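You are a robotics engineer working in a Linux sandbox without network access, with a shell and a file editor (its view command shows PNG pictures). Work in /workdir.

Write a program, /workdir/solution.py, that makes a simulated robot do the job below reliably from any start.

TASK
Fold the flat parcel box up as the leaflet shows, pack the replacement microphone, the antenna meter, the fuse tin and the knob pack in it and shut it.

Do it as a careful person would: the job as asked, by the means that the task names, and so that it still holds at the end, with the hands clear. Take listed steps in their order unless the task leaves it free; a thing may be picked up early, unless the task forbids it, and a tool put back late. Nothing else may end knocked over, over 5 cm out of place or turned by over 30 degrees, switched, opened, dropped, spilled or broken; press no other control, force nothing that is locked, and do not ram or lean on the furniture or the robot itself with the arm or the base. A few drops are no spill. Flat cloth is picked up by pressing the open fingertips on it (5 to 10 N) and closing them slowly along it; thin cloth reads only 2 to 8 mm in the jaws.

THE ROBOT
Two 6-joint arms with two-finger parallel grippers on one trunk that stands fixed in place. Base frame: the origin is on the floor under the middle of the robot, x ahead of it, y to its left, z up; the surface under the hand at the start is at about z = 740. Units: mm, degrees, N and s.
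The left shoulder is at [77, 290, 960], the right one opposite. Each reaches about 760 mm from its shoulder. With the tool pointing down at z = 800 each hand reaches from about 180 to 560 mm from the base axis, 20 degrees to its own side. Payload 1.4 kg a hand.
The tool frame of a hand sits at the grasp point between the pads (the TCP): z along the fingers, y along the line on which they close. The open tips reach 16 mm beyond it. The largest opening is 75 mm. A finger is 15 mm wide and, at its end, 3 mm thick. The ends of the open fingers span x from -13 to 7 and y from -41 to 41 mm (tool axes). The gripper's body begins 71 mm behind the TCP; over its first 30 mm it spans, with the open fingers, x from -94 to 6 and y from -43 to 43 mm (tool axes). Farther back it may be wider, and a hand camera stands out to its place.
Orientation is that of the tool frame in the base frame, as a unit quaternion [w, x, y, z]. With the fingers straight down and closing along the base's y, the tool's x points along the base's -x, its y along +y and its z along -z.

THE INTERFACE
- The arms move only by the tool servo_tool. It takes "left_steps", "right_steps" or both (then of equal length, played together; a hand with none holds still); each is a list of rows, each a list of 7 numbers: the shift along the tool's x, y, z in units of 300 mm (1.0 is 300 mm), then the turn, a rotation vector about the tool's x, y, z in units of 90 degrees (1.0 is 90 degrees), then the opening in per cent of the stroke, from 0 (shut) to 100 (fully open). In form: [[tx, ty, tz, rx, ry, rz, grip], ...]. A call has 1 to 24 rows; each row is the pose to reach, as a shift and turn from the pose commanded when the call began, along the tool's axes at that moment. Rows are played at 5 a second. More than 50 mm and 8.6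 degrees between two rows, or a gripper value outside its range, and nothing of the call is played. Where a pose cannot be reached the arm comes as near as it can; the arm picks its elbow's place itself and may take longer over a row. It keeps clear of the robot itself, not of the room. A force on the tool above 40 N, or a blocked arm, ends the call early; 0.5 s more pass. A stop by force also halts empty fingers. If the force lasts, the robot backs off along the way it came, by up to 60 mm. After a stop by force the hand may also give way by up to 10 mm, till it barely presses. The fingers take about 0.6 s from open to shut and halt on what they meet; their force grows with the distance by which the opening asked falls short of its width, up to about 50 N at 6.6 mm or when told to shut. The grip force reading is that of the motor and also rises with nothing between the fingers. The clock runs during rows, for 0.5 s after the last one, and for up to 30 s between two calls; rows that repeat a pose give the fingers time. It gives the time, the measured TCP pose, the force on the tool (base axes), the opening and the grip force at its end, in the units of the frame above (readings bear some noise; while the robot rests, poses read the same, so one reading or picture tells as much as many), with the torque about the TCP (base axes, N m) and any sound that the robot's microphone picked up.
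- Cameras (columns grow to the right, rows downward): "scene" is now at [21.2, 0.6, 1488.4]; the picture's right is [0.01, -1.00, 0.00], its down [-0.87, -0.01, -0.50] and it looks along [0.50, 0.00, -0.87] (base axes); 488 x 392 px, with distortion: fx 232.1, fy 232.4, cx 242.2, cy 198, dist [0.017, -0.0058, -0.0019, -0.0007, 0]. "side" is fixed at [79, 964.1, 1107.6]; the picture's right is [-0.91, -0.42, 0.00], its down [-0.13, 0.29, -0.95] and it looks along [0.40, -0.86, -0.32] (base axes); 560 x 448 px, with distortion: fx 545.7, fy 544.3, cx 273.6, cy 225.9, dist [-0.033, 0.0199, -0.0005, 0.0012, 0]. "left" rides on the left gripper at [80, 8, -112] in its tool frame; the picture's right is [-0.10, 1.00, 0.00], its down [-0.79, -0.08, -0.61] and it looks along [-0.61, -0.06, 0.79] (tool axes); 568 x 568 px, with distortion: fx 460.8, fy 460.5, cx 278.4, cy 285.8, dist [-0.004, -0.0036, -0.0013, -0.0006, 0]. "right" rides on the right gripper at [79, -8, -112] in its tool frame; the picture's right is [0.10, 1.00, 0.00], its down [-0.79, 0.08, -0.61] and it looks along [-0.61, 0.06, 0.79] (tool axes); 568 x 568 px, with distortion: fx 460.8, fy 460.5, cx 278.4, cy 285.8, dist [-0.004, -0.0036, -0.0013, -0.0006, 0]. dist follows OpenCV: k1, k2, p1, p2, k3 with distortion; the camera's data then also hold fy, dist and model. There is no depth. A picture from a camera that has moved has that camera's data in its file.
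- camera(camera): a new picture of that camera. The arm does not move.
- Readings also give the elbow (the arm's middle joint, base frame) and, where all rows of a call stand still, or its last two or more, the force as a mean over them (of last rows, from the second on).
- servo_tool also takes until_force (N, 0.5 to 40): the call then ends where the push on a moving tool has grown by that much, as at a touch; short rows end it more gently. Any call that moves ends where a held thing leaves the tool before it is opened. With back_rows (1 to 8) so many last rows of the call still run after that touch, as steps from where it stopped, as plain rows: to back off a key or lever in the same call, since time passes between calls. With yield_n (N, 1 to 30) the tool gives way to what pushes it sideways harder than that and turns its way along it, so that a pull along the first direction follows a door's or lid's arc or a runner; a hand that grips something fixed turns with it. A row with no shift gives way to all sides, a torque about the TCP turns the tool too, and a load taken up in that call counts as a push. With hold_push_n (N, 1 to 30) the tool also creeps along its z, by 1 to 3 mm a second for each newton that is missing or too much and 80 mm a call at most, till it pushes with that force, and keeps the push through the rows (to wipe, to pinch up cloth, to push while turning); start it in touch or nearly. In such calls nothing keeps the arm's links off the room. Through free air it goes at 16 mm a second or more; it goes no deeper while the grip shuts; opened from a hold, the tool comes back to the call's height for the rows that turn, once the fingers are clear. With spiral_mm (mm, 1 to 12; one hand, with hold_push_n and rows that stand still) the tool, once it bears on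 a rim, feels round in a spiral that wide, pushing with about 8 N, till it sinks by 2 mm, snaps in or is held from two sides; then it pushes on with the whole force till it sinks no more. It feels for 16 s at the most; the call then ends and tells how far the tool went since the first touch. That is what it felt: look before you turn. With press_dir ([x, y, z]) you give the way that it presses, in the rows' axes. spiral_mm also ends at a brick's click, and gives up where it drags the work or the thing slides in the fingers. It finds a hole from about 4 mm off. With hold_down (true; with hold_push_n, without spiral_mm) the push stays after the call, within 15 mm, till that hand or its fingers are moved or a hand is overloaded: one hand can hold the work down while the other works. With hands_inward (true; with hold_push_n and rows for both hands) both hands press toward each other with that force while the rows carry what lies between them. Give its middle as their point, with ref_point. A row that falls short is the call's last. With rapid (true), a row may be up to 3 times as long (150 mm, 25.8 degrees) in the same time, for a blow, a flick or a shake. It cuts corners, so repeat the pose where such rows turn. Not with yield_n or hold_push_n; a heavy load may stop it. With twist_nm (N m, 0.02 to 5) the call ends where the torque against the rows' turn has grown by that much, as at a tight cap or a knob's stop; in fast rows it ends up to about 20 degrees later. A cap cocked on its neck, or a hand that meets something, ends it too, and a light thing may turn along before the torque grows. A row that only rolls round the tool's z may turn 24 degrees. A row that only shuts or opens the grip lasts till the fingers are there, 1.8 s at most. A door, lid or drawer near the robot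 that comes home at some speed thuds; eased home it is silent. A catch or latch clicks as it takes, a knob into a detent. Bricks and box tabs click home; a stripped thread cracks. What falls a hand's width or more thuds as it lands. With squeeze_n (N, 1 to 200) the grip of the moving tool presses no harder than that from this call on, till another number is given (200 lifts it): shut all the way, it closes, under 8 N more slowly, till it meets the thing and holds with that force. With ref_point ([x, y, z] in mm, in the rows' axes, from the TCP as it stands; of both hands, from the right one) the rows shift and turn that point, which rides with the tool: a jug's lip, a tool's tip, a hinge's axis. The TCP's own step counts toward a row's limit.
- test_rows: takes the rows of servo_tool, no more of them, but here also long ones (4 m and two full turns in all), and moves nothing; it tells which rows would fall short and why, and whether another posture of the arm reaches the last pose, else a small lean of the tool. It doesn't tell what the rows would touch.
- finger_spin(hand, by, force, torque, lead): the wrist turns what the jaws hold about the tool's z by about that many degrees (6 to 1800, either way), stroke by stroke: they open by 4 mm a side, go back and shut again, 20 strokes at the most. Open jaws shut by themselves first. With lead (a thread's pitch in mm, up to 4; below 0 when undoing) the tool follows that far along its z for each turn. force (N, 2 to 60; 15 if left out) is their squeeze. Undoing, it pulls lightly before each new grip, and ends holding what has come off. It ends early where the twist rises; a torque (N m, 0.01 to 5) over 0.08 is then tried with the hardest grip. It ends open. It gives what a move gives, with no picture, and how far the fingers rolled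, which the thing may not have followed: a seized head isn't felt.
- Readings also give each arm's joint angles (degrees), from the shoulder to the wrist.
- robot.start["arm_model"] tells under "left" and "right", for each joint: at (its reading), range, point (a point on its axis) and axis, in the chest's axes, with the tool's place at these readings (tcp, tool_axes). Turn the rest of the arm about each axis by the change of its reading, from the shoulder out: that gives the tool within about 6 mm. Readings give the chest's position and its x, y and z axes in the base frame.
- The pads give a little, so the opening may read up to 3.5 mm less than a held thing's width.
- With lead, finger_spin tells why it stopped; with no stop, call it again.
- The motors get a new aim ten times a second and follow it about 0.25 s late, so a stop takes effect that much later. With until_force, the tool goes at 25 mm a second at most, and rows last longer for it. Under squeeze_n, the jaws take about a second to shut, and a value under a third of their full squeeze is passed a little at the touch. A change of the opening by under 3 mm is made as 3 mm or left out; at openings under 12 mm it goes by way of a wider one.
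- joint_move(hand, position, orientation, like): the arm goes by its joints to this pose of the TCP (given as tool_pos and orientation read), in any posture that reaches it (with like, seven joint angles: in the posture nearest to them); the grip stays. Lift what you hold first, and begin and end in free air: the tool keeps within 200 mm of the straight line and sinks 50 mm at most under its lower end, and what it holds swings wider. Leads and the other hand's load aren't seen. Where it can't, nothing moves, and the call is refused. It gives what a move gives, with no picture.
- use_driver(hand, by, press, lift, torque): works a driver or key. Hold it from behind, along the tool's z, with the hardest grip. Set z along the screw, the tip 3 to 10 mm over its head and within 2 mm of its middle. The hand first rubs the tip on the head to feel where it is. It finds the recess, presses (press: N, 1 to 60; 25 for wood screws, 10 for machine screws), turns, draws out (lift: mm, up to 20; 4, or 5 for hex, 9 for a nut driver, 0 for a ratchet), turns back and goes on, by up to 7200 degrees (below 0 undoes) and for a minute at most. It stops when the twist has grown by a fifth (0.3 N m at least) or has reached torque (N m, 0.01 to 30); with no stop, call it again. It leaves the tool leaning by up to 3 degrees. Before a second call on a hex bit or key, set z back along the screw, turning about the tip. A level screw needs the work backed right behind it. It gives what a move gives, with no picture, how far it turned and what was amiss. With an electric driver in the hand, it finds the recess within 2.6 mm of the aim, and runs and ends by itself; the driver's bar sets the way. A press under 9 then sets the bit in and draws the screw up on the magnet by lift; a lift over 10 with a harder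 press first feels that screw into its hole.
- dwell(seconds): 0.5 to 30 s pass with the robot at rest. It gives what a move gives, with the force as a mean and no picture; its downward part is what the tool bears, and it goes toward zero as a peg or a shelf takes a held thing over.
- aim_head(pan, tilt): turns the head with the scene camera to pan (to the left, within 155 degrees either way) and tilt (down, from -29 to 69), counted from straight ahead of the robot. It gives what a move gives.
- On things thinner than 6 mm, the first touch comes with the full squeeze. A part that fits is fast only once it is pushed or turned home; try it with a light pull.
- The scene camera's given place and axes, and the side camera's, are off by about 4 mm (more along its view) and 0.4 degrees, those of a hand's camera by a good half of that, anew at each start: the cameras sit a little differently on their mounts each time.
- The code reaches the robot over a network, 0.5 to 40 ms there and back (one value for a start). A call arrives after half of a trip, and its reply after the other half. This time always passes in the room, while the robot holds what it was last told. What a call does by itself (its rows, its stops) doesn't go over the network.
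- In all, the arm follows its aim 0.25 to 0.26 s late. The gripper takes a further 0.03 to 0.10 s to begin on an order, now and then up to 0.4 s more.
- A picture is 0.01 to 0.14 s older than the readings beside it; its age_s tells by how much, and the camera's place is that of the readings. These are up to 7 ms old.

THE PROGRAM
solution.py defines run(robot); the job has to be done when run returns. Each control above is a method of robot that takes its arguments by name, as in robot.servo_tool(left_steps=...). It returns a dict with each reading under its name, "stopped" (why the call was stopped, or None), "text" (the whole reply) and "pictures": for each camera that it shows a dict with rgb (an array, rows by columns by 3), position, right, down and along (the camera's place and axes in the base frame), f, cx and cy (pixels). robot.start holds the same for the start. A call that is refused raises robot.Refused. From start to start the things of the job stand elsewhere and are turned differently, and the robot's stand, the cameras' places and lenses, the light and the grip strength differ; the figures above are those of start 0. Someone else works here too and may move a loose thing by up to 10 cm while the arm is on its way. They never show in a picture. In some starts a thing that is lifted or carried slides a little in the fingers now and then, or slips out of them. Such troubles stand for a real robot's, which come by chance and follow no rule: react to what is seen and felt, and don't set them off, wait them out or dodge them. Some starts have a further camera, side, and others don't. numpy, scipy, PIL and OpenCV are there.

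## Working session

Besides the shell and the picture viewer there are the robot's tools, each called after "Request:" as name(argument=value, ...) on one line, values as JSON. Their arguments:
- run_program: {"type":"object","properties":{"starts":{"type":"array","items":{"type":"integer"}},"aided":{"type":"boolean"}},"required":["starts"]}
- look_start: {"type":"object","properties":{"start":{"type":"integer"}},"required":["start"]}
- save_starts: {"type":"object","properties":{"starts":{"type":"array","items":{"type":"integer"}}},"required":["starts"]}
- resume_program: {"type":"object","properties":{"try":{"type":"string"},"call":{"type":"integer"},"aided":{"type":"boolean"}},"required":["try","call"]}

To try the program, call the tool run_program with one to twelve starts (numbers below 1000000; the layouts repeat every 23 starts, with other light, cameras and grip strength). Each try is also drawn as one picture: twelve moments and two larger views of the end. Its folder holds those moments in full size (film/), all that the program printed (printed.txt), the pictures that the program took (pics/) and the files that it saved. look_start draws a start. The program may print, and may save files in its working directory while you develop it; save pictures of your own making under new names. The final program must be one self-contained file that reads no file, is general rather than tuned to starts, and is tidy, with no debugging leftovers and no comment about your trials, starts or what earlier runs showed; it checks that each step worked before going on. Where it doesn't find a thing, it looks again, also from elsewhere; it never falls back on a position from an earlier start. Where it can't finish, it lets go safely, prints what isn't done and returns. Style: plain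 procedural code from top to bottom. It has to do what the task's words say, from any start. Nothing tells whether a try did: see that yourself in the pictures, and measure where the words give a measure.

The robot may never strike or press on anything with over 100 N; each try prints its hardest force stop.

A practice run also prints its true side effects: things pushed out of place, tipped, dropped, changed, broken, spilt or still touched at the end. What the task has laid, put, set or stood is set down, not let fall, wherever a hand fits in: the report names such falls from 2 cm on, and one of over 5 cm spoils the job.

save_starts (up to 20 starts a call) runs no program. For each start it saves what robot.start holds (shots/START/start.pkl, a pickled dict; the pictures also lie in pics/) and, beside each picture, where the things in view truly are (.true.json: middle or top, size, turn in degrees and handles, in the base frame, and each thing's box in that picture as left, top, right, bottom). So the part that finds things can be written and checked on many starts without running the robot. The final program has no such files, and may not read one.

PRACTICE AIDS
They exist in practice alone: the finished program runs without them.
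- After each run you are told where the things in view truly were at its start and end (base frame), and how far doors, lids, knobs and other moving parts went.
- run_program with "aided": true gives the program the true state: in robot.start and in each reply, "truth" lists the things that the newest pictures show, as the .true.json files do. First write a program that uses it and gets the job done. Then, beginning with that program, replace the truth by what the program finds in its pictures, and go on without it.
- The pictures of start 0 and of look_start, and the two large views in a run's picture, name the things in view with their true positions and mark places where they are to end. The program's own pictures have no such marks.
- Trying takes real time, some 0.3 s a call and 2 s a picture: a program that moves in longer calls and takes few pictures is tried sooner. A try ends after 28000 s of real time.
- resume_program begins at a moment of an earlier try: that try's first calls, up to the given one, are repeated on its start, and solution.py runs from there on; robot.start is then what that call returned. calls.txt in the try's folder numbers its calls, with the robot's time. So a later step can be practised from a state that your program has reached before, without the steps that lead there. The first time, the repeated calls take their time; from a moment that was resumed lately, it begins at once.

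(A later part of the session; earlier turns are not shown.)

View /workdir/v/a.png

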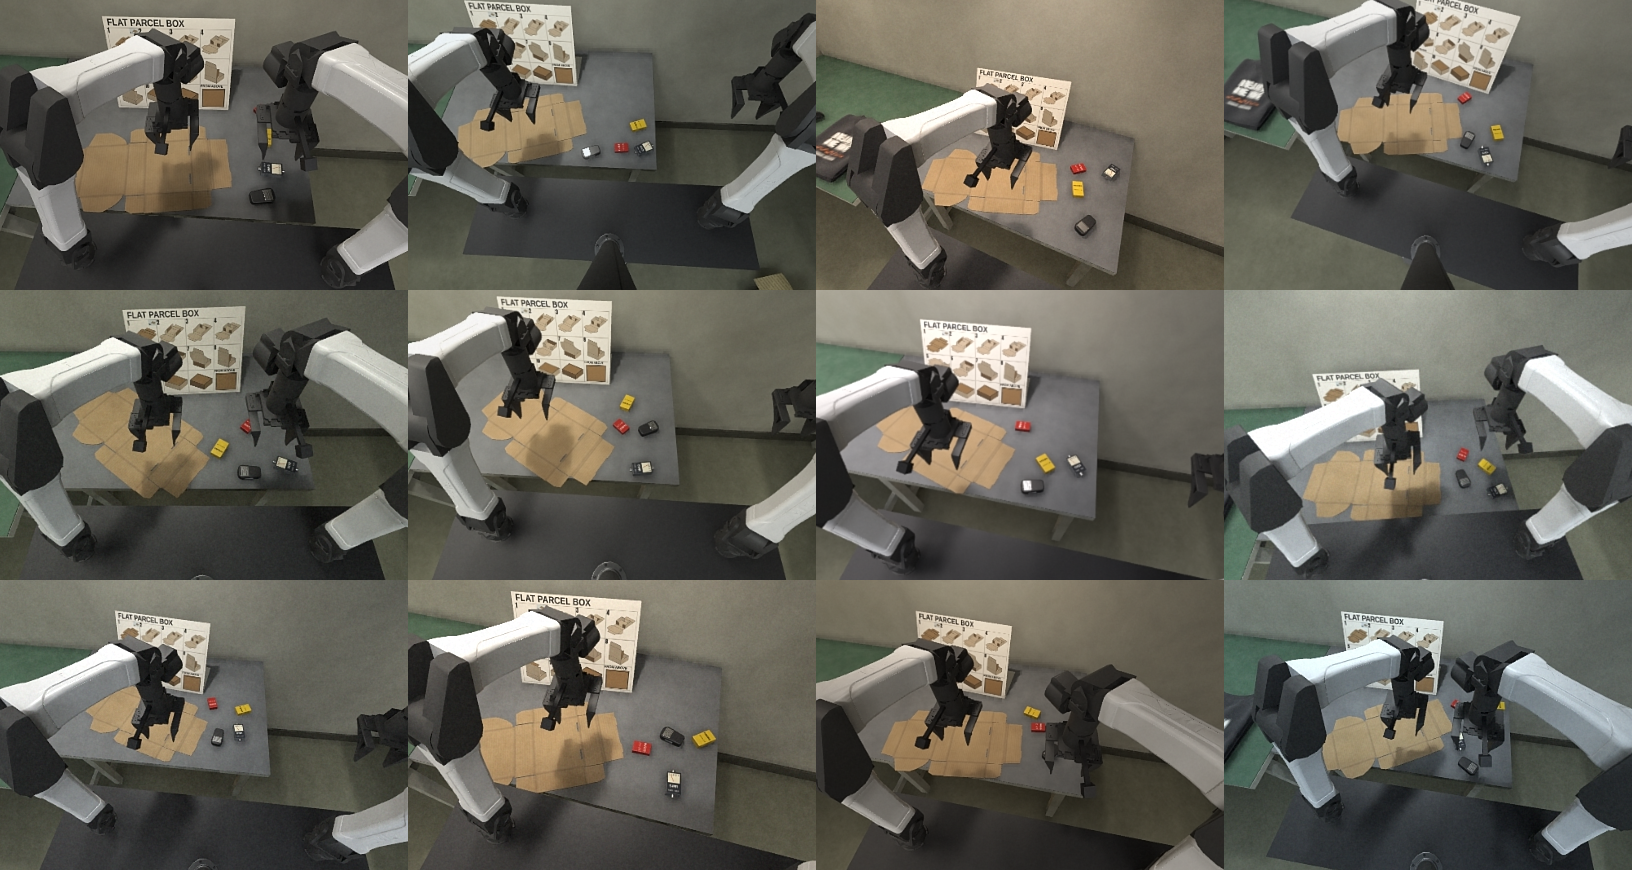

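```bash
cd /workdir; mkdir -p dev; cat > dev/base.py <<'E'
import numpy as np, cv2, json, pickle, time
from scipy.spatial.transform import Rotation as Rot

def q2R(q):
    return Rot.from_quat([q[1], q[2], q[3], q[0]]).as_matrix()
def R2q(R):
    x, y, z, w = Rot.from_matrix(R).as_quat()
    return [float(w), float(x), float(y), float(z)]
def rot(axis, deg):
    a = np.asarray(axis, float)
    return Rot.from_rotvec(a / np.linalg.norm(a) * np.radians(deg)).as_matrix()
X, Y, Z = np.eye(3)
DOWN = np.diag([-1., 1., -1.])
S = {}
def init(robot):
    S['robot'] = robot
    S['last'] = robot.start
    for h in ('left', 'right'):
        S[h] = dict(p=np.array(robot.start[h + '_tool_pos'], float), R=q2R(robot.start[h + '_orientation']), g=100.)
def meas(h):
    r = S['last']
    return np.array(r[h + '_tool_pos'], float), q2R(r[h + '_orientation'])
def go(h, p=None, R=None, g=None, step=40., astep=8., **kw):
    c = S[h]
    p = c['p'] if p is None else np.array(p, float)
    R = c['R'] if R is None else R
    g = c['g'] if g is None else g
    while True:
        dp = c['R'].T @ (p - c['p']); rv = Rot.from_matrix(c['R'].T @ R).as_rotvec()
        n = max(1, int(np.ceil(max(np.linalg.norm(dp) / step, np.degrees(np.linalg.norm(rv)) / astep))))
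        m = min(n, 24)
        rows = [[*map(float, dp * (i + 1) / n / 300), *map(float, np.degrees(rv) * (i + 1) / n / 90), float(g)] for i in range(m)]
        r = S['robot'].servo_tool(**{h + '_steps': rows}, **kw)
        S['last'] = r
        c['p'] = c['p'] + c['R'] @ dp * m / n; c['R'] = c['R'] @ Rot.from_rotvec(rv * m / n).as_matrix(); c['g'] = g
        if r['stopped']: print('STOP', r['stopped']); return r
        if m == n: return r
E
cat > dev/e1.py <<'E'
def run(robot):
    import os
    print(os.getcwd(), os.listdir('.'), os.path.exists('/workdir/dev/base.py'))
    init(robot)
    r=go('left',[300,330,1050],DOWN@np.eye(3))
    print(r['text']); print(r.keys()); print(r['pictures'].keys())
    r=go('right',[330,-200,1000],DOWN)
    print(r['text'])
    r=robot.camera(camera='scene'); print(r['text'])
    # leaflet
    R=rot(Z,30)@rot(Y,-25)@DOWN
    r=go('right',[470,30,1050],R)
    print(r['text'])
    r=robot.camera(camera='right');r=robot.camera(camera='side');r=robot.camera(camera='left')
    r=go('right',[330,-200,1000],DOWN)
    R=rot(Z,0)@rot(Y,20)@DOWN
    r=go('left',[330,200,950],R)
    print(r['text'])
    r=robot.camera(camera='left');r=robot.camera(camera='side')
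E
cat dev/base.py dev/e1.py > solution.py
```

```text
(no output)
```

Request:
run_program(starts=[1], aided=true)

```text
start 1: the program ran to its end; ended at 8 s after 11 calls; force stops 0; side effects: none; picture: runs/003_start1/film.png
truly, at the start (base frame, mm): flat parcel box middle [451.0, 212.0, 741.0], turned 4.0 degrees; replacement microphone middle [436.0, -262.0, 752.0], turned 78.0 degrees; flat parcel box inside top [451.0, 214.0, 743.0], turned 4.0 degrees; antenna meter middle [297.0, -62.0, 751.0], turned -165.0 degrees; fuse tin middle [442.0, -186.0, 749.0], turned -76.0 degrees; knob pack middle [541.0, -87.0, 750.0], turned 36.0 degrees; flat parcel box left front ear middle [332.0, 99.0, 741.0], turned to -0.0 degrees (shut 90.0, open 0.0); flat parcel box left side middle [324.0, 204.0, 741.0], turned to 0.0 degrees (shut 90.0, open 0.0); flat parcel box front wall middle [459.0, 103.0, 741.0], turned to -0.0 degrees (shut 90.0, open 0.0); flat parcel box wall top middle [461.0, 69.0, 741.0], turned to -0.0 degrees (shut 90.0, open 0.0); flat parcel box inner wall middle [463.0, 36.0, 741.0], turned to -0.0 degrees (shut 90.0, open 0.0); flat parcel box left back ear middle [317.0, 309.0, 741.0], turned to 0.0 degrees (shut 90.0, open 0.0); flat parcel box back wall middle [444.0, 322.0, 741.0], turned to -0.0 degrees (shut 90.0, open 0.0); flat parcel box right front ear middle [585.0, 116.0, 741.0], turned to -0.0 degrees (shut 90.0, open 0.0); flat parcel box right side middle [578.0, 221.0, 741.0], turned to -0.0 degrees (shut 90.0, open 0.0); flat parcel box left lid wing middle [321.0, 422.0, 741.0], turned to 0.0 degrees (shut 90.0, open 0.0)
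truly, at the end (base frame, mm): flat parcel box middle [451.0, 212.0, 741.0], turned 4.0 degrees; replacement microphone middle [436.0, -262.0, 752.0], turned 78.0 degrees; flat parcel box inside top [451.0, 214.0, 743.0], turned 4.0 degrees; antenna meter middle [297.0, -62.0, 751.0], turned -165.0 degrees; fuse tin middle [442.0, -186.0, 749.0], turned -76.0 degrees; knob pack middle [541.0, -87.0, 750.0], turned 36.0 degrees; flat parcel box left side middle [324.0, 204.0, 741.0], turned to 0.0 degrees (shut 90.0, open 0.0); flat parcel box left front ear middle [332.0, 99.0, 741.0], turned to -0.0 degrees (shut 90.0, open 0.0); flat parcel box left back ear middle [317.0, 309.0, 741.0], turned to 0.0 degrees (shut 90.0, open 0.0); flat parcel box front wall middle [459.0, 103.0, 741.0], turned to -0.0 degrees (shut 90.0, open 0.0); flat parcel box wall top middle [461.0, 69.0, 741.0], turned to -0.0 degrees (shut 90.0, open 0.0); flat parcel box back wall middle [444.0, 322.0, 741.0], turned to -0.0 degrees (shut 90.0, open 0.0); flat parcel box inner wall middle [463.0, 36.0, 741.0], turned to -0.0 degrees (shut 90.0, open 0.0); flat parcel box left lid wing middle [321.0, 422.0, 741.0], turned to 0.0 degrees (shut 90.0, open 0.0); flat parcel box right side middle [578.0, 221.0, 741.0], turned to -0.0 degrees (shut 90.0, open 0.0); flat parcel box right front ear middle [585.0, 116.0, 741.0], turned to -0.0 degrees (shut 90.0, open 0.0)
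truly, parts that move: flat parcel box left front ear turns from 90 (shut) to 0 (open) degrees: -0 at the start, -0 to -0 on the way, -0 at the end; flat parcel box left side turns from 90 (shut) to 0 (open) degrees: 0 at the start, 0 to 0 on the way, 0 at the end; flat parcel box front wall turns from 90 (shut) to 0 (open) degrees: -0 at the start, -0 to -0 on the way, -0 at the end; flat parcel box wall top turns from 90 (shut) to 0 (open) degrees: -0 at the start, -0 to -0 on the way, -0 at the end; flat parcel box inner wall turns from 90 (shut) to 0 (open) degrees: -0 at the start, -0 to -0 on the way, -0 at the end; flat parcel box left back ear turns from 90 (shut) to 0 (open) degrees: 0 at the start, 0 to 0 on the way, 0 at the end; flat parcel box back wall turns from 90 (shut) to 0 (open) degrees: -0 at the start, -0 to -0 on the way, -0 at the end; flat parcel box right front ear turns from 90 (shut) to 0 (open) degrees: -0 at the start, -0 to -0 on the way, -0 at the end
1.8, 291.2, 1025.4]
left_orientation: [-0.01, -0.003, 1.0, 0.0]
left_wrist_force: [0.1, 0.2, -2.5]
left_moment: [0.03, -0.04, 0.05]
left_opening: 75.0
left_gripper_force: 0.0
left_joint angles: [1.7, 4.8, 0.0, 89.4, 86.9, 89.9, 2.0]
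left_elbow: [102.1, 299.0, 1223.0]
right_tool_pos: [331.9, -195.2, 992.6]
right_orientation: [0.0, 0.002, 1.0, 0.0]
right_wrist_force: [0.2, 0.5, -1.0]
right_moment: [0.04, -0.09, -0.05]
right_opening: 75.0
right_gripper_force: 0.1
right_joint angles: [18.3, 13.3, 0.0, 86.8, 79.9, 90.0, 18.5]
right_elbow: [137.0, -275.0, 1217.0]
right joints allow a turn about the tool's z of: [100.0, -140.0]
chest position: [-0.2, 0.0, 959.9]
chest axes: [[1.0, 0.0, 0.0001], [0.0, 1.0, 0.0], [-0.0001, 0.0, 1.0]]
head pan, tilt: [6.9, 62.3]
taken
t: 4.4
left_tool_pos: [301.9, 291.3, 1025.6]
left_orientation: [-0.01, -0.003, 1.0, 0.0]
left_wrist_force: [-0.3, -0.7, -1.7]
left_moment: [0.0, -0.06, 0.02]
left_opening: 75.0
left_gripper_force: 0.0
left_joint angles: [1.7, 4.8, 0.0, 89.4, 87.0, 89.9, 2.0]
left_elbow: [102.1, 299.0, 1223.0]
right_tool_pos: [427.7, -34.2, 1042.3]
right_orientation: [0.159, -0.165, 0.972, 0.058]
right_wrist_force: [-3.7, -3.0, -3.1]
right_moment: [0.06, -0.03, -0.01]
right_opening: 75.0
right_gripper_force: 0.0
right_joint angles: [35.0, 41.3, 0.0, 32.7, 86.5, 91.7, 15.3]
right_elbow: [219.2, -188.8, 1158.3]
right hand out of reach, approached as far as the arm can: row 5 (row 5: joint 4 at its end (1 is at the shoulder); short by 8.0 mm and 1.0 degrees)
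right joints allow a turn about the tool's z of: [100.0, -130.0]
chest position: [-0.2, 0.0, 959.9]
chest axes: [[1.0, 0.0, 0.0], [0.0, 1.0, 0.0], [0.0, 0.0, 1.0]]
head pan, tilt: [6.9, 62.3]
t: 8.0
left_tool_pos: [327.2, 172.7, 935.6]
left_orientation: [-0.176, 0.009, 0.984, 0.007]
left_wrist_force: [-3.5, 1.3, -1.8]
left_moment: [0.02, 0.06, -0.05]
left_opening: 75.0
left_gripper_force: 0.1
left_joint angles: [19.7, 33.0, 0.0, 78.8, 87.7, 84.2, 17.5]
left_elbow: [214.0, 245.1, 1181.0]
right_tool_pos: [259.4, -241.1, 1010.6]
right_orientation: [-0.049, 0.073, 0.996, -0.02]
right_wrist_force: [1.8, 1.5, 0.7]
right_moment: [-0.05, 0.0, -0.01]
right_opening: 75.0
right_gripper_force: 0.0
right_joint angles: [12.5, 0.5, 0.0, 98.4, 87.2, 90.5, 21.0]
right_elbow: [82.1, -295.0, 1224.1]
left joints allow a turn about the tool's z of: [140.0, -100.0]
chest position: [-0.2, 0.0, 959.9]
chest axes: [[1.0, 0.0, 0.0], [0.0, 1.0, 0.0], [0.0, 0.0, 1.0]]
head pan, tilt: [6.9, 62.3]
```

```bash
cd /workdir; ls -R runs/003_start1; head -40 runs/003_start1/printed.txt; cat runs/003_start1/calls.txt
```

```text
runs/003_start1:
calls.txt
film
film.png
pics
printed.txt
solution.py

runs/003_start1/film:
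00_0s.png
01_0s.png
02_3s.png
03_3s.png
04_3s.png
05_3s.png
06_8s.png
07_8s.png
08_8s.png
09_8s.png
10_8s.png
11_8s.png

runs/003_start1/pics:
000_left.json
000_left.png
000_right.json
000_right.png
000_scene.json
000_scene.png
000_side.json
000_side.png
003_scene.json
003_scene.png
005_right.json
005_right.png
006_side.json
006_side.png
007_left.json
007_left.png
011_left.json
011_left.png
012_side.json
012_side.png
/workdir/runs/003_start1 ['.link', 'solution.py', 'printed.txt', 'pics'] True
t: 2.0
left_tool_pos: [302.3, 290.9, 1025.2]
left_orientation: [-0.01, -0.006, 1.0, 0.0]
left_wrist_force: [0.1, 0.4, -2.3]
left_moment: [-0.03, -0.07, 0.01]
left_opening: 75.0
left_gripper_force: 0.0
left_joint angles: [1.7, 4.8, 0.0, 89.5, 86.8, 89.9, 2.4]
left_elbow: [102.1, 299.0, 1223.0]
left hand out of reach, approached as far as the arm can: row 7 (row 7: joint 4 at its end (1 is at the shoulder); short by 38.0 mm and 0.0 degrees)
right_tool_pos: [354.6, -175.2, 950.1]
right_orientation: [0.002, -0.004, 1.0, 0.001]
right_wrist_force: [-0.1, 0.1, 0.3]
right_moment: [0.0, 0.0, 0.0]
right_opening: 75.0
right_gripper_force: 0.0
right_joint angles: [20.3, 19.6, 0.0, 88.3, 71.9, 90.0, 19.8]
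right_elbow: [162.1, -262.2, 1208.9]
left joints allow a turn about the tool's z of: [110.0, -110.0]
chest position: [-0.2, 0.0, 959.9]
chest axes: [[1.0, 0.0, 0.0], [0.0, 1.0, 0.0], [0.0, 0.0, 1.0]]
head pan, tilt: [6.9, 62.3]
dict_keys(['stopped', 'text', 't', 'left_tool_pos', 'left_orientation', 'left_wrist_force', 'left_moment', 'left_opening', 'left_gripper_force', 'left_joint angles', 'left_elbow', 'left hand out of reach, approached as far as the arm can', 'right_tool_pos', 'right_orientation', 'right_wrist_force', 'right_moment', 'right_opening', 'right_gripper_force', 'right_joint angles', 'right_elbow', "left joints allow a turn about the tool's z of", 'chest position', 'chest axes', 'head pan, tilt', 'truth', 'pictures'])
dict_keys([])
t: 2.9
left_tool_pos: [301.8, 291.2, 1025.4]
left_orientation: [-0.01, -0.003, 1.0, 0.0]
left_wrist_force: [0.1, 0.2, -2.5]
left_moment: [0.03, -0.04, 0.05]
left_opening: 75.0
left_gripper_force: 0.0
left_joint angles: [1.7, 4.8, 0.0, 89.4, 86.9, 89.9, 2.0]
left_elbow: [102.1, 299.0, 1223.0]
right_tool_pos: [331.9, -195.2, 992.6]
right_orientation: [0.0, 0.002, 1.0, 0.0]
right_wrist_force: [0.2, 0.5, -1.0]
right_moment: [0.04, -0.09, -0.05]
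right_opening: 75.0
right_gripper_force: 0.1
1 2.0 s servo_tool
2 2.9 s servo_tool
3 2.9 s camera
4 4.4 s servo_tool
5 4.5 s camera
6 4.5 s camera
7 4.5 s camera
8 6.5 s servo_tool
9 8.0 s servo_tool
10 8.0 s camera
11 8.0 s camera
```

View /workdir/runs/003_start1/film.png

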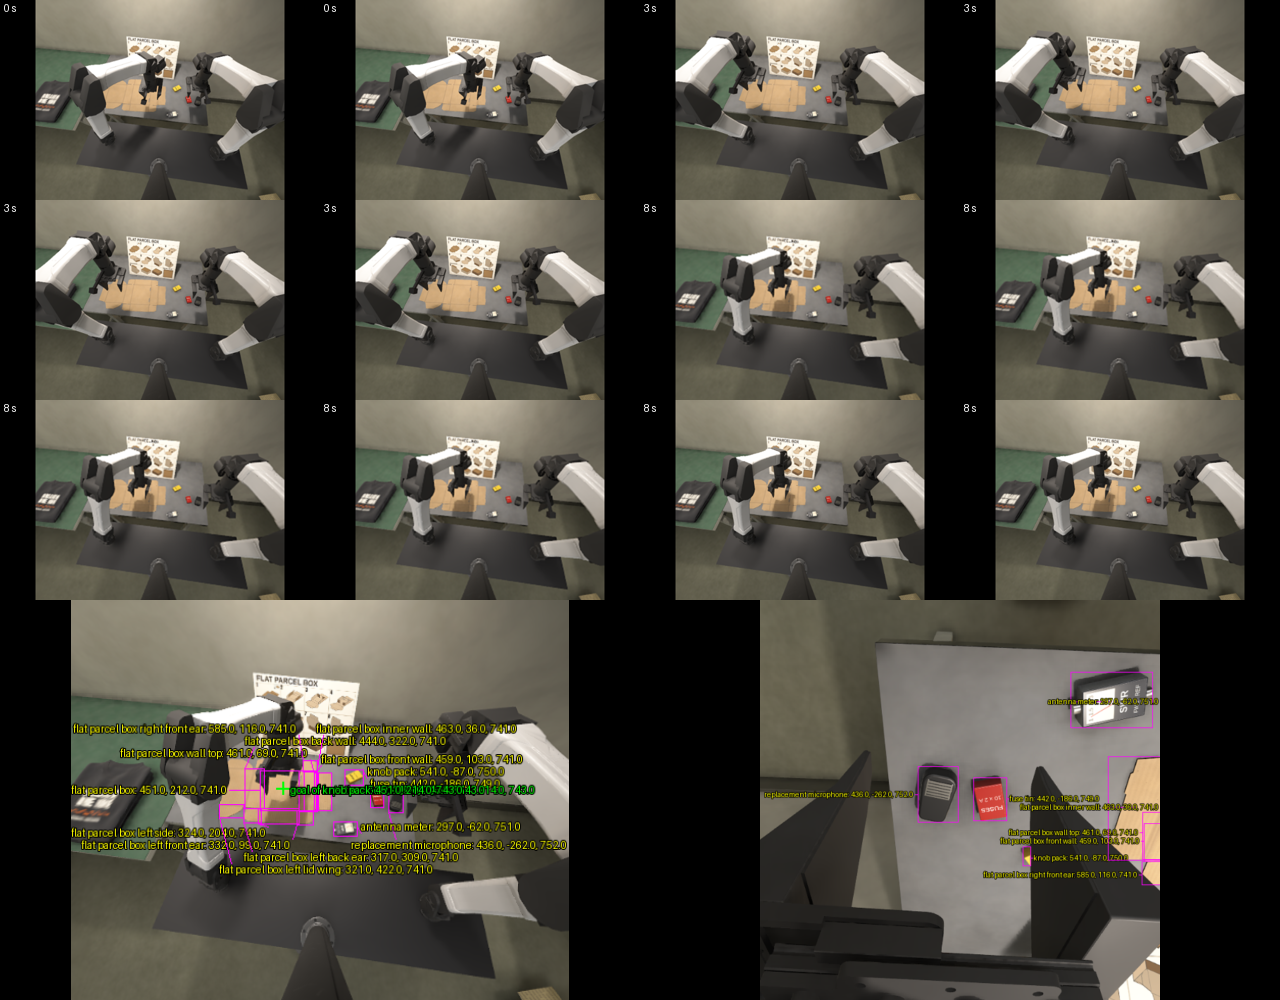

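```bash
cd /workdir; cat > mont.py <<'E'
import sys
from PIL import Image, ImageDraw
out=sys.argv[1]; cols=int(sys.argv[2]); sc=float(sys.argv[3]); fs=sys.argv[4:]
ims=[Image.open(f).convert('RGB') for f in fs]
ims=[m.resize((int(m.width*sc),int(m.height*sc)),Image.LANCZOS) for m in ims]
W=max(m.width for m in ims);H=max(m.height for m in ims)
rows=(len(ims)+cols-1)//cols
o=Image.new('RGB',(W*cols,H*rows))
for i,m in enumerate(ims):
    ImageDraw.Draw(m).text((3,3),fs[i].split('/')[-1][:-4],fill=(255,255,0))
    o.paste(m,((i%cols)*W,(i//cols)*H))
o.save(out)
E
P=runs/003_start1/pics; python3 mont.py v/a.png 3 1 $P/003_scene.png $P/005_right.png $P/006_side.png $P/007_left.png $P/011_left.png $P/012_side.png
```

```text
(no output)
```

View /workdir/v/a.png

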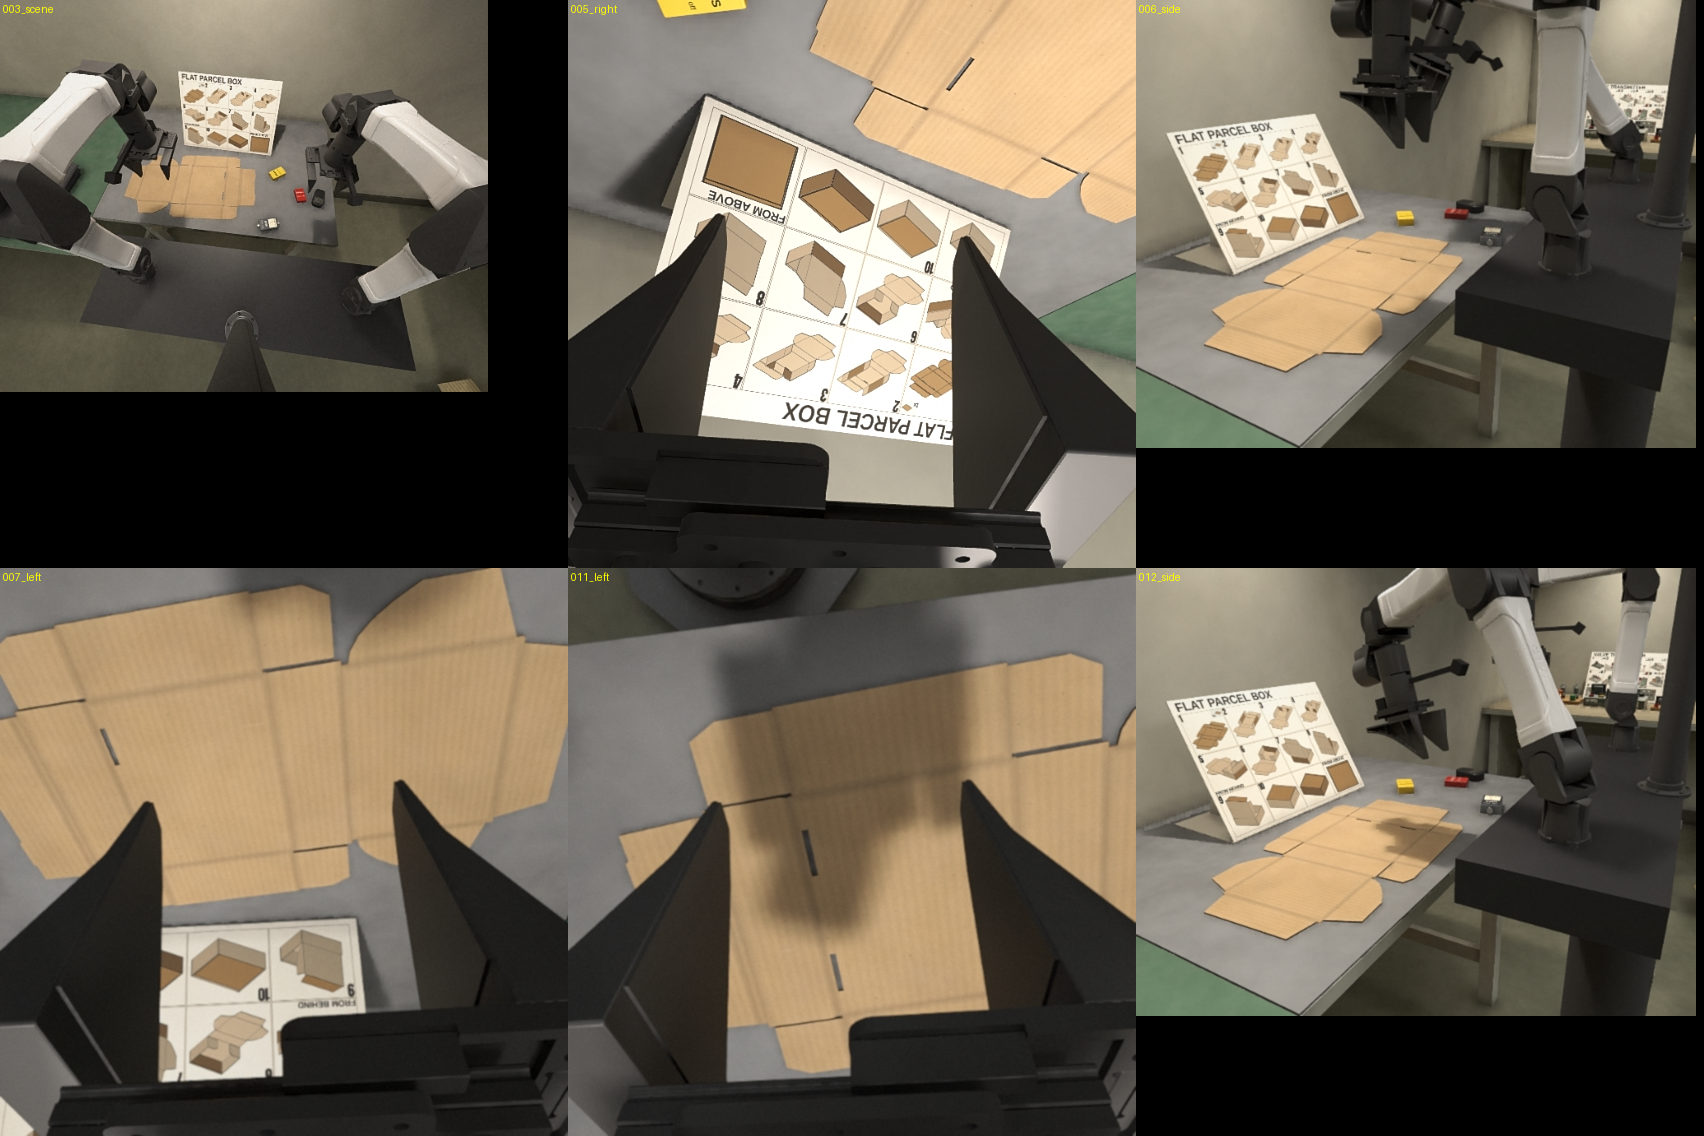

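```bash
cd /workdir; pip list 2>/dev/null | head -40; which gcc g++ cc; cat > geo.py <<'E'
import json,glob,pickle,numpy as np,collections
D=collections.defaultdict(list)
for i in list(range(26))+[46]:
    T={}
    for f in glob.glob(f'shots/{i}/pics/*.true.json'):
        for t in json.load(open(f))['things']: T[t['name']]=t
    b=T['flat parcel box']
    a=np.radians(b['yaw']);R=np.array([[np.cos(a),np.sin(a),0],[-np.sin(a),np.cos(a),0],[0,0,1]]);c=np.array(b['centre']);c[2]=740
    for n,t in T.items():
        if 'flat' not in n: continue
        for k in ('centre','pivot','top'):
            if k in t: D[n,k].append(R@(np.array(t[k])-c))
        if 'handles' in t: D[n,'h'].append(R@(np.array(t['handles'][0])-c))
        if 'axis' in t: D[n,'ax'].append(R@(np.array(t['axis'])))
for k in sorted(D): print(k,len(D[k]),np.round(np.mean(D[k],0),1),np.round(np.std(D[k],0),1))
E
python3 geo.py
cat > arm.py <<'E'
import pickle,numpy as np
from scipy.spatial.transform import Rotation as Rot
np.set_printoptions(precision=2,suppress=True,linewidth=150)
for i in (0,1,5,13):
  s=pickle.load(open(f'shots/{i}/start.pkl','rb'))
  for h in ('left','right'):
    m=s['arm_model'][h]
    P=np.array(m['point']);A=np.array(m['axis']);tcp=np.array(m['tcp']);T=np.array(m['tool_axes']).T
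    tgt=[0,0,0,90,90,90,0]
    for j in range(7):
        if j==2: continue
        R=Rot.from_rotvec(A[j]*np.radians(tgt[j]-m['at'][j])).as_matrix()
        o=P[j].copy()
        P[j+1:]=(P[j+1:]-o)@R.T+o;A[j+1:]=A[j+1:]@R.T;tcp=R@(tcp-o)+o;T=R@T
    print(i,h,P.ravel(),tcp);
    if i==0: print(A,T)
E
python3 arm.py
```

```text
('flat parcel box', 'centre') 27 [0. 0. 1.] [0. 0. 0.]
('flat parcel box back wall', 'ax') 27 [ 1. -0.  0.] [0. 0. 0.]
('flat parcel box back wall', 'centre') 27 [1.000e-01 1.099e+02 1.000e+00] [0.8 0.3 0.2]
('flat parcel box back wall', 'pivot') 27 [ 0.1 79.1  1. ] [0.6 0.4 0. ]
('flat parcel box front wall', 'ax') 27 [-1.  0.  0.] [0. 0. 0.]
('flat parcel box front wall', 'centre') 27 [ 1.000e-01 -1.097e+02  1.000e+00] [0.6 0.3 0. ]
('flat parcel box front wall', 'pivot') 27 [  0. -79.   1.] [0.6 0.4 0. ]
('flat parcel box inner wall', 'ax') 24 [-1.  0.  0.] [0. 0. 0.]
('flat parcel box inner wall', 'centre') 24 [-1.000e-01 -1.769e+02  1.000e+00] [0.9 0.5 0. ]
('flat parcel box inner wall', 'h') 24 [ 1.000e-01 -1.991e+02  1.000e+00] [0.9 0.4 0. ]
('flat parcel box inner wall', 'pivot') 24 [-1.000e-01 -1.467e+02  1.000e+00] [0.7 0.4 0. ]
('flat parcel box inside', 'top') 27 [0.  1.8 3. ] [0.3 0.4 0. ]
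('flat parcel box left back ear', 'ax') 27 [ 1. -0.  0.] [0. 0. 0.]
('flat parcel box left back ear', 'centre') 27 [-126.9  105.4    1. ] [0.8 0.8 0.2]
('flat parcel box left back ear', 'h') 27 [-114.9  127.8    1. ] [0.7 0.8 0.2]
('flat parcel box left back ear', 'pivot') 27 [-127.6   75.8    1. ] [0.6 0.8 0.2]
('flat parcel box left front ear', 'ax') 27 [-1.  0.  0.] [0. 0. 0.]
('flat parcel box left front ear', 'centre') 27 [-127.  -104.9    1. ] [0.6 0.7 0.2]
('flat parcel box left front ear', 'h') 27 [-115.2 -127.5    1. ] [0.7 0.6 0.2]
('flat parcel box left front ear', 'pivot') 27 [-127.7  -75.6    1. ] [0.5 0.7 0.2]
('flat parcel box left lid wing', 'ax') 19 [0. 1. 0.] [0. 0. 0.]
('flat parcel box left lid wing', 'centre') 19 [-114.9  218.2    1.1] [1.  0.6 0.2]
('flat parcel box left lid wing', 'h') 19 [-136.4  233.3    1.1] [1.  0.8 0.2]
('flat parcel box left lid wing', 'pivot') 19 [-91.4 214.6   1.1] [1.  0.5 0.2]
('flat parcel box left side', 'ax') 27 [0. 1. 0.] [0. 0. 0.]
('flat parcel box left side', 'centre') 27 [-1.27e+02  1.00e-01  1.00e+00] [0.3 0.7 0.2]
('flat parcel box left side', 'pivot') 27 [-96.4   0.2   1. ] [0.5 0.6 0.2]
('flat parcel box lid', 'ax') 11 [ 1. -0.  0.] [0. 0. 0.]
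('flat parcel box lid', 'centre') 11 [  0.5 214.3   1. ] [0.9 0.3 0. ]
('flat parcel box lid', 'pivot') 11 [  0.3 140.2   1. ] [0.7 0.5 0. ]
('flat parcel box right back ear', 'ax') 11 [1. 0. 0.] [0. 0. 0.]
('flat parcel box right back ear', 'centre') 11 [126.9 105.4   1. ] [0.6 0.7 0. ]
('flat parcel box right back ear', 'h') 11 [122.6 127.9   1. ] [0.8 0.9 0. ]
('flat parcel box right back ear', 'pivot') 11 [127.6  76.    1. ] [0.6 0.6 0. ]
('flat parcel box right front ear', 'ax') 17 [-1. -0.  0.] [0. 0. 0.]
('flat parcel box right front ear', 'centre') 17 [ 127.1 -105.     1.1] [0.5 0.7 0.2]
('flat parcel box right front ear', 'h') 17 [ 122.8 -127.7    1.1] [0.7 0.6 0.2]
('flat parcel box right front ear', 'pivot') 17 [127.8 -75.6   1.1] [0.5 0.7 0.2]
('flat parcel box right lid wing', 'ax') 1 [-0. -1.  0.] [0. 0. 0.]
('flat parcel box right lid wing', 'centre') 1 [115.7 218.4   1. ] [0. 0. 0.]
('flat parcel box right lid wing', 'h') 1 [137.2 233.7   1. ] [0. 0. 0.]
('flat parcel box right lid wing', 'pivot') 1 [ 91.8 214.9   1. ] [0. 0. 0.]
('flat parcel box right side', 'ax') 26 [-0. -1.  0.] [0. 0. 0.]
('flat parcel box right side', 'centre') 26 [127.2  -0.    1. ] [0.4 0.7 0.2]
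('flat parcel box right side', 'pivot') 26 [96.7 -0.1  1. ] [0.4 0.6 0. ]
('flat parcel box wall top', 'ax') 26 [-1.  0.  0.] [0. 0. 0.]
('flat parcel box wall top', 'centre') 26 [-1.000e-01 -1.436e+02  1.000e+00] [0.7 0.4 0. ]
('flat parcel box wall top', 'pivot') 26 [   0.  -140.1    1. ] [0.7 0.4 0. ]
0 left [ 60.   300.   -40.9   80.   300.03   0.    80.   300.03   0.    80.05 299.99 264.   325.02 299.91 323.97 364.51 300.   249.97 324.98 300.02 214.67] [280.94 299.95  83.71]
[[ 0.  0. -1.]
 [ 0.  1.  0.]
 [ 0.  0.  0.]
 [ 0.  1. -0.]
 [ 0.  1.  0.]
 [ 1. -0. -0.]
 [ 0. -0.  1.]] [[-1. -0. -0.]
 [ 0.  1.  0.]
 [ 0.  0. -1.]]
0 right [  60.   -300.    -40.9    80.   -300.      0.     80.   -300.      0.     79.97 -299.95  263.99  325.02 -299.97  324.05  364.44 -299.98  250.04
  324.99 -299.99  214.75] [ 280.97 -300.02   83.75]
[[ 0.  0.  1.]
 [-0.  1.  0.]
 [ 0.  0.  0.]
 [-0.  1. -0.]
 [-0.  1. -0.]
 [-1. -0. -0.]
 [-0.  0. -1.]] [[-1.  0. -0.]
 [-0.  1.  0.]
 [-0.  0. -1.]]
1 left [ 60.   300.   -40.9   79.97 299.93  -0.    79.97 299.93  -0.    80.03 299.97 264.05 324.92 299.97 324.04 364.48 299.97 250.02 324.95 299.98 214.74] [281.02 299.93  83.74]
1 right [  60.   -300.    -40.9    79.97 -299.93    0.     79.97 -299.93    0.     79.98 -299.96  264.05  324.99 -299.97  323.97  364.52 -299.99  250.04
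  325.05 -300.02  214.67] [ 280.97 -300.01   83.7 ]
5 left [ 60.   300.   -40.9   80.01 299.96  -0.    80.01 299.96  -0.    80.02 300.   264.   325.   300.02 324.   364.47 300.01 250.   325.05 300.02 214.69] [280.99 300.01  83.66]
5 right [  60.   -300.    -40.9    80.02 -299.95   -0.     80.02 -299.95   -0.     79.99 -299.93  263.97  325.04 -299.94  323.99  364.54 -300.    249.96
  325.02 -299.96  214.68] [ 280.91 -300.01   83.68]
13 left [ 60.   300.   -40.9   80.   299.94   0.    80.   299.94   0.    79.98 299.96 263.99 324.97 299.96 324.   364.46 300.05 249.98 325.06 300.06 214.7 ] [280.97 300.04  83.72]
13 right [  60.   -300.    -40.9    80.02 -299.99    0.     80.02 -299.99    0.     80.04 -299.93  263.97  325.   -299.96  323.91  364.57 -299.99  249.92
  325.04 -299.97  214.7 ] [ 281.03 -299.94   83.67]which: no gcc in (/usr/local/sbin:/usr/local/bin:/usr/sbin:/usr/bin:/sbin:/bin)
which: no g++ in (/usr/local/sbin:/usr/local/bin:/usr/sbin:/usr/bin:/sbin:/bin)
which: no cc in (/usr/local/sbin:/usr/local/bin:/usr/sbin:/usr/bin:/sbin:/bin)
```

```bash
cd /workdir; cat > dev/base.py <<'E'
import numpy as np, cv2, json, pickle, time
from scipy.spatial.transform import Rotation as Rot
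np.set_printoptions(precision=1, suppress=True, linewidth=170)
def q2R(q):
    return Rot.from_quat([q[1], q[2], q[3], q[0]]).as_matrix()
def R2q(R):
    x, y, z, w = Rot.from_matrix(R).as_quat()
    return [float(w), float(x), float(y), float(z)]
def rot(axis, deg):
    a = np.asarray(axis, float)
    return Rot.from_rotvec(a / np.linalg.norm(a) * np.radians(deg)).as_matrix()
def unit(v):
    v = np.asarray(v, float); return v / np.linalg.norm(v)
X, Y, Z = np.eye(3)
DOWN = np.diag([-1., 1., -1.])
SIDE = dict(left=1, right=-1)
LIM = np.array([[-148, 173], [-88, 118], [2, 175], [-88, 88], [2, 178], [-118, 118]], float)
def fk(h, q, full=False):
    s = SIDE[h]
    R = rot(Z, -s * q[0]); p1 = np.array([60., 300 * s, 960]); p2 = p1 + R @ [20, 0, 0]
    ax = [-s * Z, R[:, 1], R[:, 1], R[:, 1]]
    R = R @ rot(Y, q[1]); p3 = p2 + R @ [0, 0, 264]
    R = R @ rot(Y, q[2] - 90); p4 = p3 + R @ [245, 0, 60]
    R = R @ rot(Y, q[3] - 90); p5 = p4 + R @ [0, 0, -74]
    ax.append(s * R[:, 0])
    R = R @ rot(X, s * (q[4] - 90))
    ax.append(s * R[:, 2])
    R = R @ rot(Z, s * q[5])
    p = p5 + R @ [-44, 0, -166.3]
    if full: return p, R @ DOWN, np.array([p1, p2, p3, p4, p5, p5]), np.array(ax)
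    return p, R @ DOWN
def ik(h, p, R):
    s = SIDE[h]
    W = np.asarray(p, float) - 44 * R[:, 0] - 166.3 * R[:, 2] - [60, 300 * s, 960]
    az = np.arctan2(W[1], W[0]); R1 = rot(Z, np.degrees(az)); M = R1.T @ R @ DOWN
    d = M[:, 2]
    a5 = np.arcsin(np.clip(-d[1], -1, 1)); pit = np.arctan2(d[0], d[2])
    M6 = (rot(Y, np.degrees(pit)) @ rot(X, np.degrees(a5))).T @ M
    q6 = s * np.degrees(np.arctan2(M6[1, 0], M6[0, 0]))
    r = np.hypot(W[0], W[1]) - 20 + 74 * np.sin(pit); z = W[2] + 74 * np.cos(pit)
    L = np.hypot(r, z); b = np.hypot(245, 60)
    c = (L * L - 264 ** 2 - b * b) / (2 * 264 * b)
    e = np.arccos(np.clip(c, -1, 1))
    q2 = np.degrees(np.arctan2(r, z) - np.arctan2(b * np.sin(e), 264 + b * np.cos(e)))
    q3 = np.degrees(e + np.arctan2(60, 245))
    q4 = np.degrees(pit) + 180 - q2 - q3
    q = np.array([-s * np.degrees(az), q2, q3, q4, 90 + s * np.degrees(a5), q6])
    m = min((q - LIM[:, 0]).min(), (LIM[:, 1] - q).min(), (264 + b - L) - 3)
    return q, m
S = {}
def init(robot):
    S['robot'] = robot
    S['last'] = robot.start
    for h in ('left', 'right'):
        S[h] = dict(p=np.array(robot.start[h + '_tool_pos'], float), R=q2R(robot.start[h + '_orientation']), g=robot.start[h + '_opening'] / .75)
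        S[h]['p'], S[h]['R'] = meas(h)
        S[h]['g'] = min(100., S[h]['g'])
def joints(h, r=None):
    q = (r or S['last'])[h + '_joint angles']; return np.array(q[:2] + q[3:], float)
def meas(h):
    r = S['last']
    return np.array(r[h + '_tool_pos'], float), q2R(r[h + '_orientation'])
def path(h, pts, step=40., astep=8., hold=0, **kw):
    """pts: list of (p,R,g)"""
    c = S[h]; seq = []; p0, R0, g0 = c['p'], c['R'], c['g']
    for p, R, g in pts:
        p = p0 if p is None else np.array(p, float); R = R0 if R is None else R; g = g0 if g is None else g
        rv = Rot.from_matrix(R0.T @ R).as_rotvec()
        n = max(1, int(np.ceil(max(np.linalg.norm(p - p0) / step, np.degrees(np.linalg.norm(rv)) / astep))))
        for i in range(1, n + 1):
            seq.append((p0 + (p - p0) * i / n, R0 @ Rot.from_rotvec(rv * i / n).as_matrix(), g0 + (g - g0) * i / n if n > 3 else g))
        p0, R0, g0 = p, R, g
    seq += [seq[-1]] * hold
    bad = [(i, ik(h, p, R)) for i, (p, R, g) in enumerate(seq) if ik(h, p, R)[1] < 0]
    if bad: print('UNREACHABLE', h, len(bad), 'of', len(seq), bad[-1])
    while seq:
        part = seq[:24]
        while np.degrees(Rot.from_matrix(c['R'].T @ part[-1][1]).magnitude()) > 150: part = part[:-1]
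        seq = seq[len(part):]
        rows = [[*map(float, c['R'].T @ (p - c['p']) / 300), *map(float, np.degrees(Rot.from_matrix(c['R'].T @ R).as_rotvec()) / 90), float(g)] for p, R, g in part]
        r = S['robot'].servo_tool(**{h + '_steps': rows}, **kw)
        S['last'] = r
        c['p'], c['R'], c['g'] = part[-1]
        short = [k for k in r if 'reach' in k or 'short' in k]
        if r['stopped'] or short:
            print('STOP', h, r['stopped'], [(k, r[k]) for k in short]); c['p'], c['R'] = meas(h)
            if r['stopped']: return r
    return r
def go(h, p=None, R=None, g=None, **kw):
    return path(h, [(p, R, g)], **kw)
def jgo(h, p, R):
    r = S['robot'].joint_move(hand=h, position=[float(x) for x in p], orientation=R2q(R))
    S['last'] = r; S[h]['p'] = np.array(p, float); S[h]['R'] = R
    return r
def frame(z, xhint):
    z = unit(z); x = unit(np.asarray(xhint, float) - z * np.dot(xhint, z)); return np.array([x, np.cross(z, x), z]).T
def cam(c):
    r = S['robot'].camera(camera=c); S['last'] = r
    for t in r.get('truth', []): S.setdefault('T', {})[t['name'].replace('flat parcel box', 'box')] = t
    return r['pictures'][c]
def rep(h, tag=''):
    p, R = meas(h); r = S['last']
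    print(f"[{r['t']:.1f}] {tag} {h} p", p, 'err', p - S[h]['p'], 'rerr', np.degrees(Rot.from_matrix(R @ S[h]['R'].T).as_rotvec()), 'F', r[h + '_wrist_force'], 'op', r[h + '_opening'], 'q', joints(h), r.get('sound', ''))
def angles():
    T = {t['name'].replace('flat parcel box', '').strip() or 'box': t for t in S['last'].get('truth', [])}
    print('   ', {k: t['now'] for k, t in T.items() if 'now' in t}, [(t['centre'], t['yaw'], t['tilt']) for k, t in T.items() if k == 'box'])
E
python3 - <<'E'
import sys; sys.path.insert(0,'dev')
from base import *
for i in (0,1,5,13):
  s=pickle.load(open(f'shots/{i}/start.pkl','rb'))
  for h in SIDE:
    q=joints(h,s); p,R=fk(h,q); print(p-s[h+'_tool_pos'], np.degrees(Rot.from_matrix(R.T@q2R(s[h+'_orientation'])).magnitude()).round(2), ik(h,p,R)[0]-q)
for h in SIDE:
  q=np.array([20,40,70,30,50,60.]);print(ik(h,*fk(h,q)))
print(fk('right',[35.0, 41.3, 32.7, 86.5, 91.7, 15.3]),q2R([0.159, -0.165, 0.972, 0.058]))
print(fk('left',[19.7, 33.0, 78.8, 87.7, 84.2, 17.5]),q2R([-0.176, 0.009, 0.984, 0.007]))
E
cat > dev/e2.py <<'E'
def look(h, campos, target, up):
    # tool pose that puts the camera at campos looking at target with picture-down = -up
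    s = SIDE[h]
    al = unit([-0.61, -0.06 * s, 0.79]); dn = np.array([-0.79, -0.08 * s, -0.61]); dn = unit(dn - al * (dn @ al))
    C = np.array([np.cross(dn, al), dn, al]).T
    a = unit(np.array(target) - np.array(campos)); d = -np.array(up, float); d = unit(d - a * (d @ a))
    R = np.array([np.cross(d, a), d, a]).T @ C.T
    return np.array(campos) - R @ [80, 8 * s, -112], R
def run(robot):
    init(robot)
    go('right', [300, -230, 950], DOWN)
    go('left', [330, 230, 950], DOWN, 0)
    for tgt in ([700, 330, 860], [700, 200, 860], [720, 330, 930], [720, 200, 930]):
        p, R = look('left', np.array(tgt) + [-230, 0, 90], np.array(tgt) + [0, 0, 45], Z * -1)
        print(p, ik('left', p, R))
        go('left', p, R, 100); rep('left'); cam('left')
    # gripper seen by the side camera and by the other hand
    go('left', [330, 230, 950], DOWN, 100)
    go('left', [330, 40, 880], rot(Z, -45) @ DOWN, 100)
    for yaw in (-135, -90, -45, 0, 45):
        go('left', [330, 40, 880], rot(Z, yaw) @ DOWN, 100); rep('left')
        if yaw == -135:
            p, R = look('right', [330, -250, 1000], [330, 40, 900], -Z); print(p, ik('right', p, R))
            go('right', p, R); rep('right')
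        cam('right')
    go('left', None, None, 0, hold=4); cam('right')
    go('left', None, rot(Z, 0) @ DOWN, 0, hold=4); cam('right')
    go('left', None, rot(Z, -90) @ DOWN, 0, hold=4); cam('right')
E
cat dev/base.py dev/e2.py > solution.py
```

```text
[-0.3  0.  -0.1] 0.12 [-0.  0. -0. -0.  0. -0.]
[ 0.2  0.2 -0.2] 0.02 [ 0. -0. -0.  0.  0.  0.]
[-0.3  0.2  0.3] 0.06 [ 0.  0.  0. -0.  0.  0.]
[0.5 0.2 0.3] 0.07 [-0.  0.  0. -0.  0.  0.]
[ 0.  -0.1 -0.1] 0.13 [-0.  0. -0.  0.  0. -0.]
[ 0.3  0.5 -0.3] 0.06 [-0.  0.  0.  0.  0. -0.]
[ 0.2  0.  -0.1] 0.09 [ 0.  0.  0. -0.  0.  0.]
[ 0.2  0.1 -0.1] 0.02 [ 0.  0. -0.  0.  0.  0.]
(array([20., 40., 70., 30., 50., 60.]), np.float64(48.00000000000002))
(array([20., 40., 70., 30., 50., 60.]), np.float64(48.00000000000002))
(array([ 427.7,  -34.4, 1042.6]), array([[-0.9, -0.3,  0.3],
       [-0.3,  0.9,  0.2],
       [-0.3,  0.1, -0.9]])) [[-0.9 -0.3  0.3]
 [-0.3  0.9  0.2]
 [-0.3  0.1 -0.9]]
(array([327.2, 172.5, 935.7]), array([[-0.9,  0. , -0.3],
       [ 0. ,  1. ,  0. ],
       [ 0.3,  0. , -0.9]])) [[-0.9  0.  -0.3]
 [ 0.   1.   0. ]
 [ 0.3  0.  -0.9]]
```

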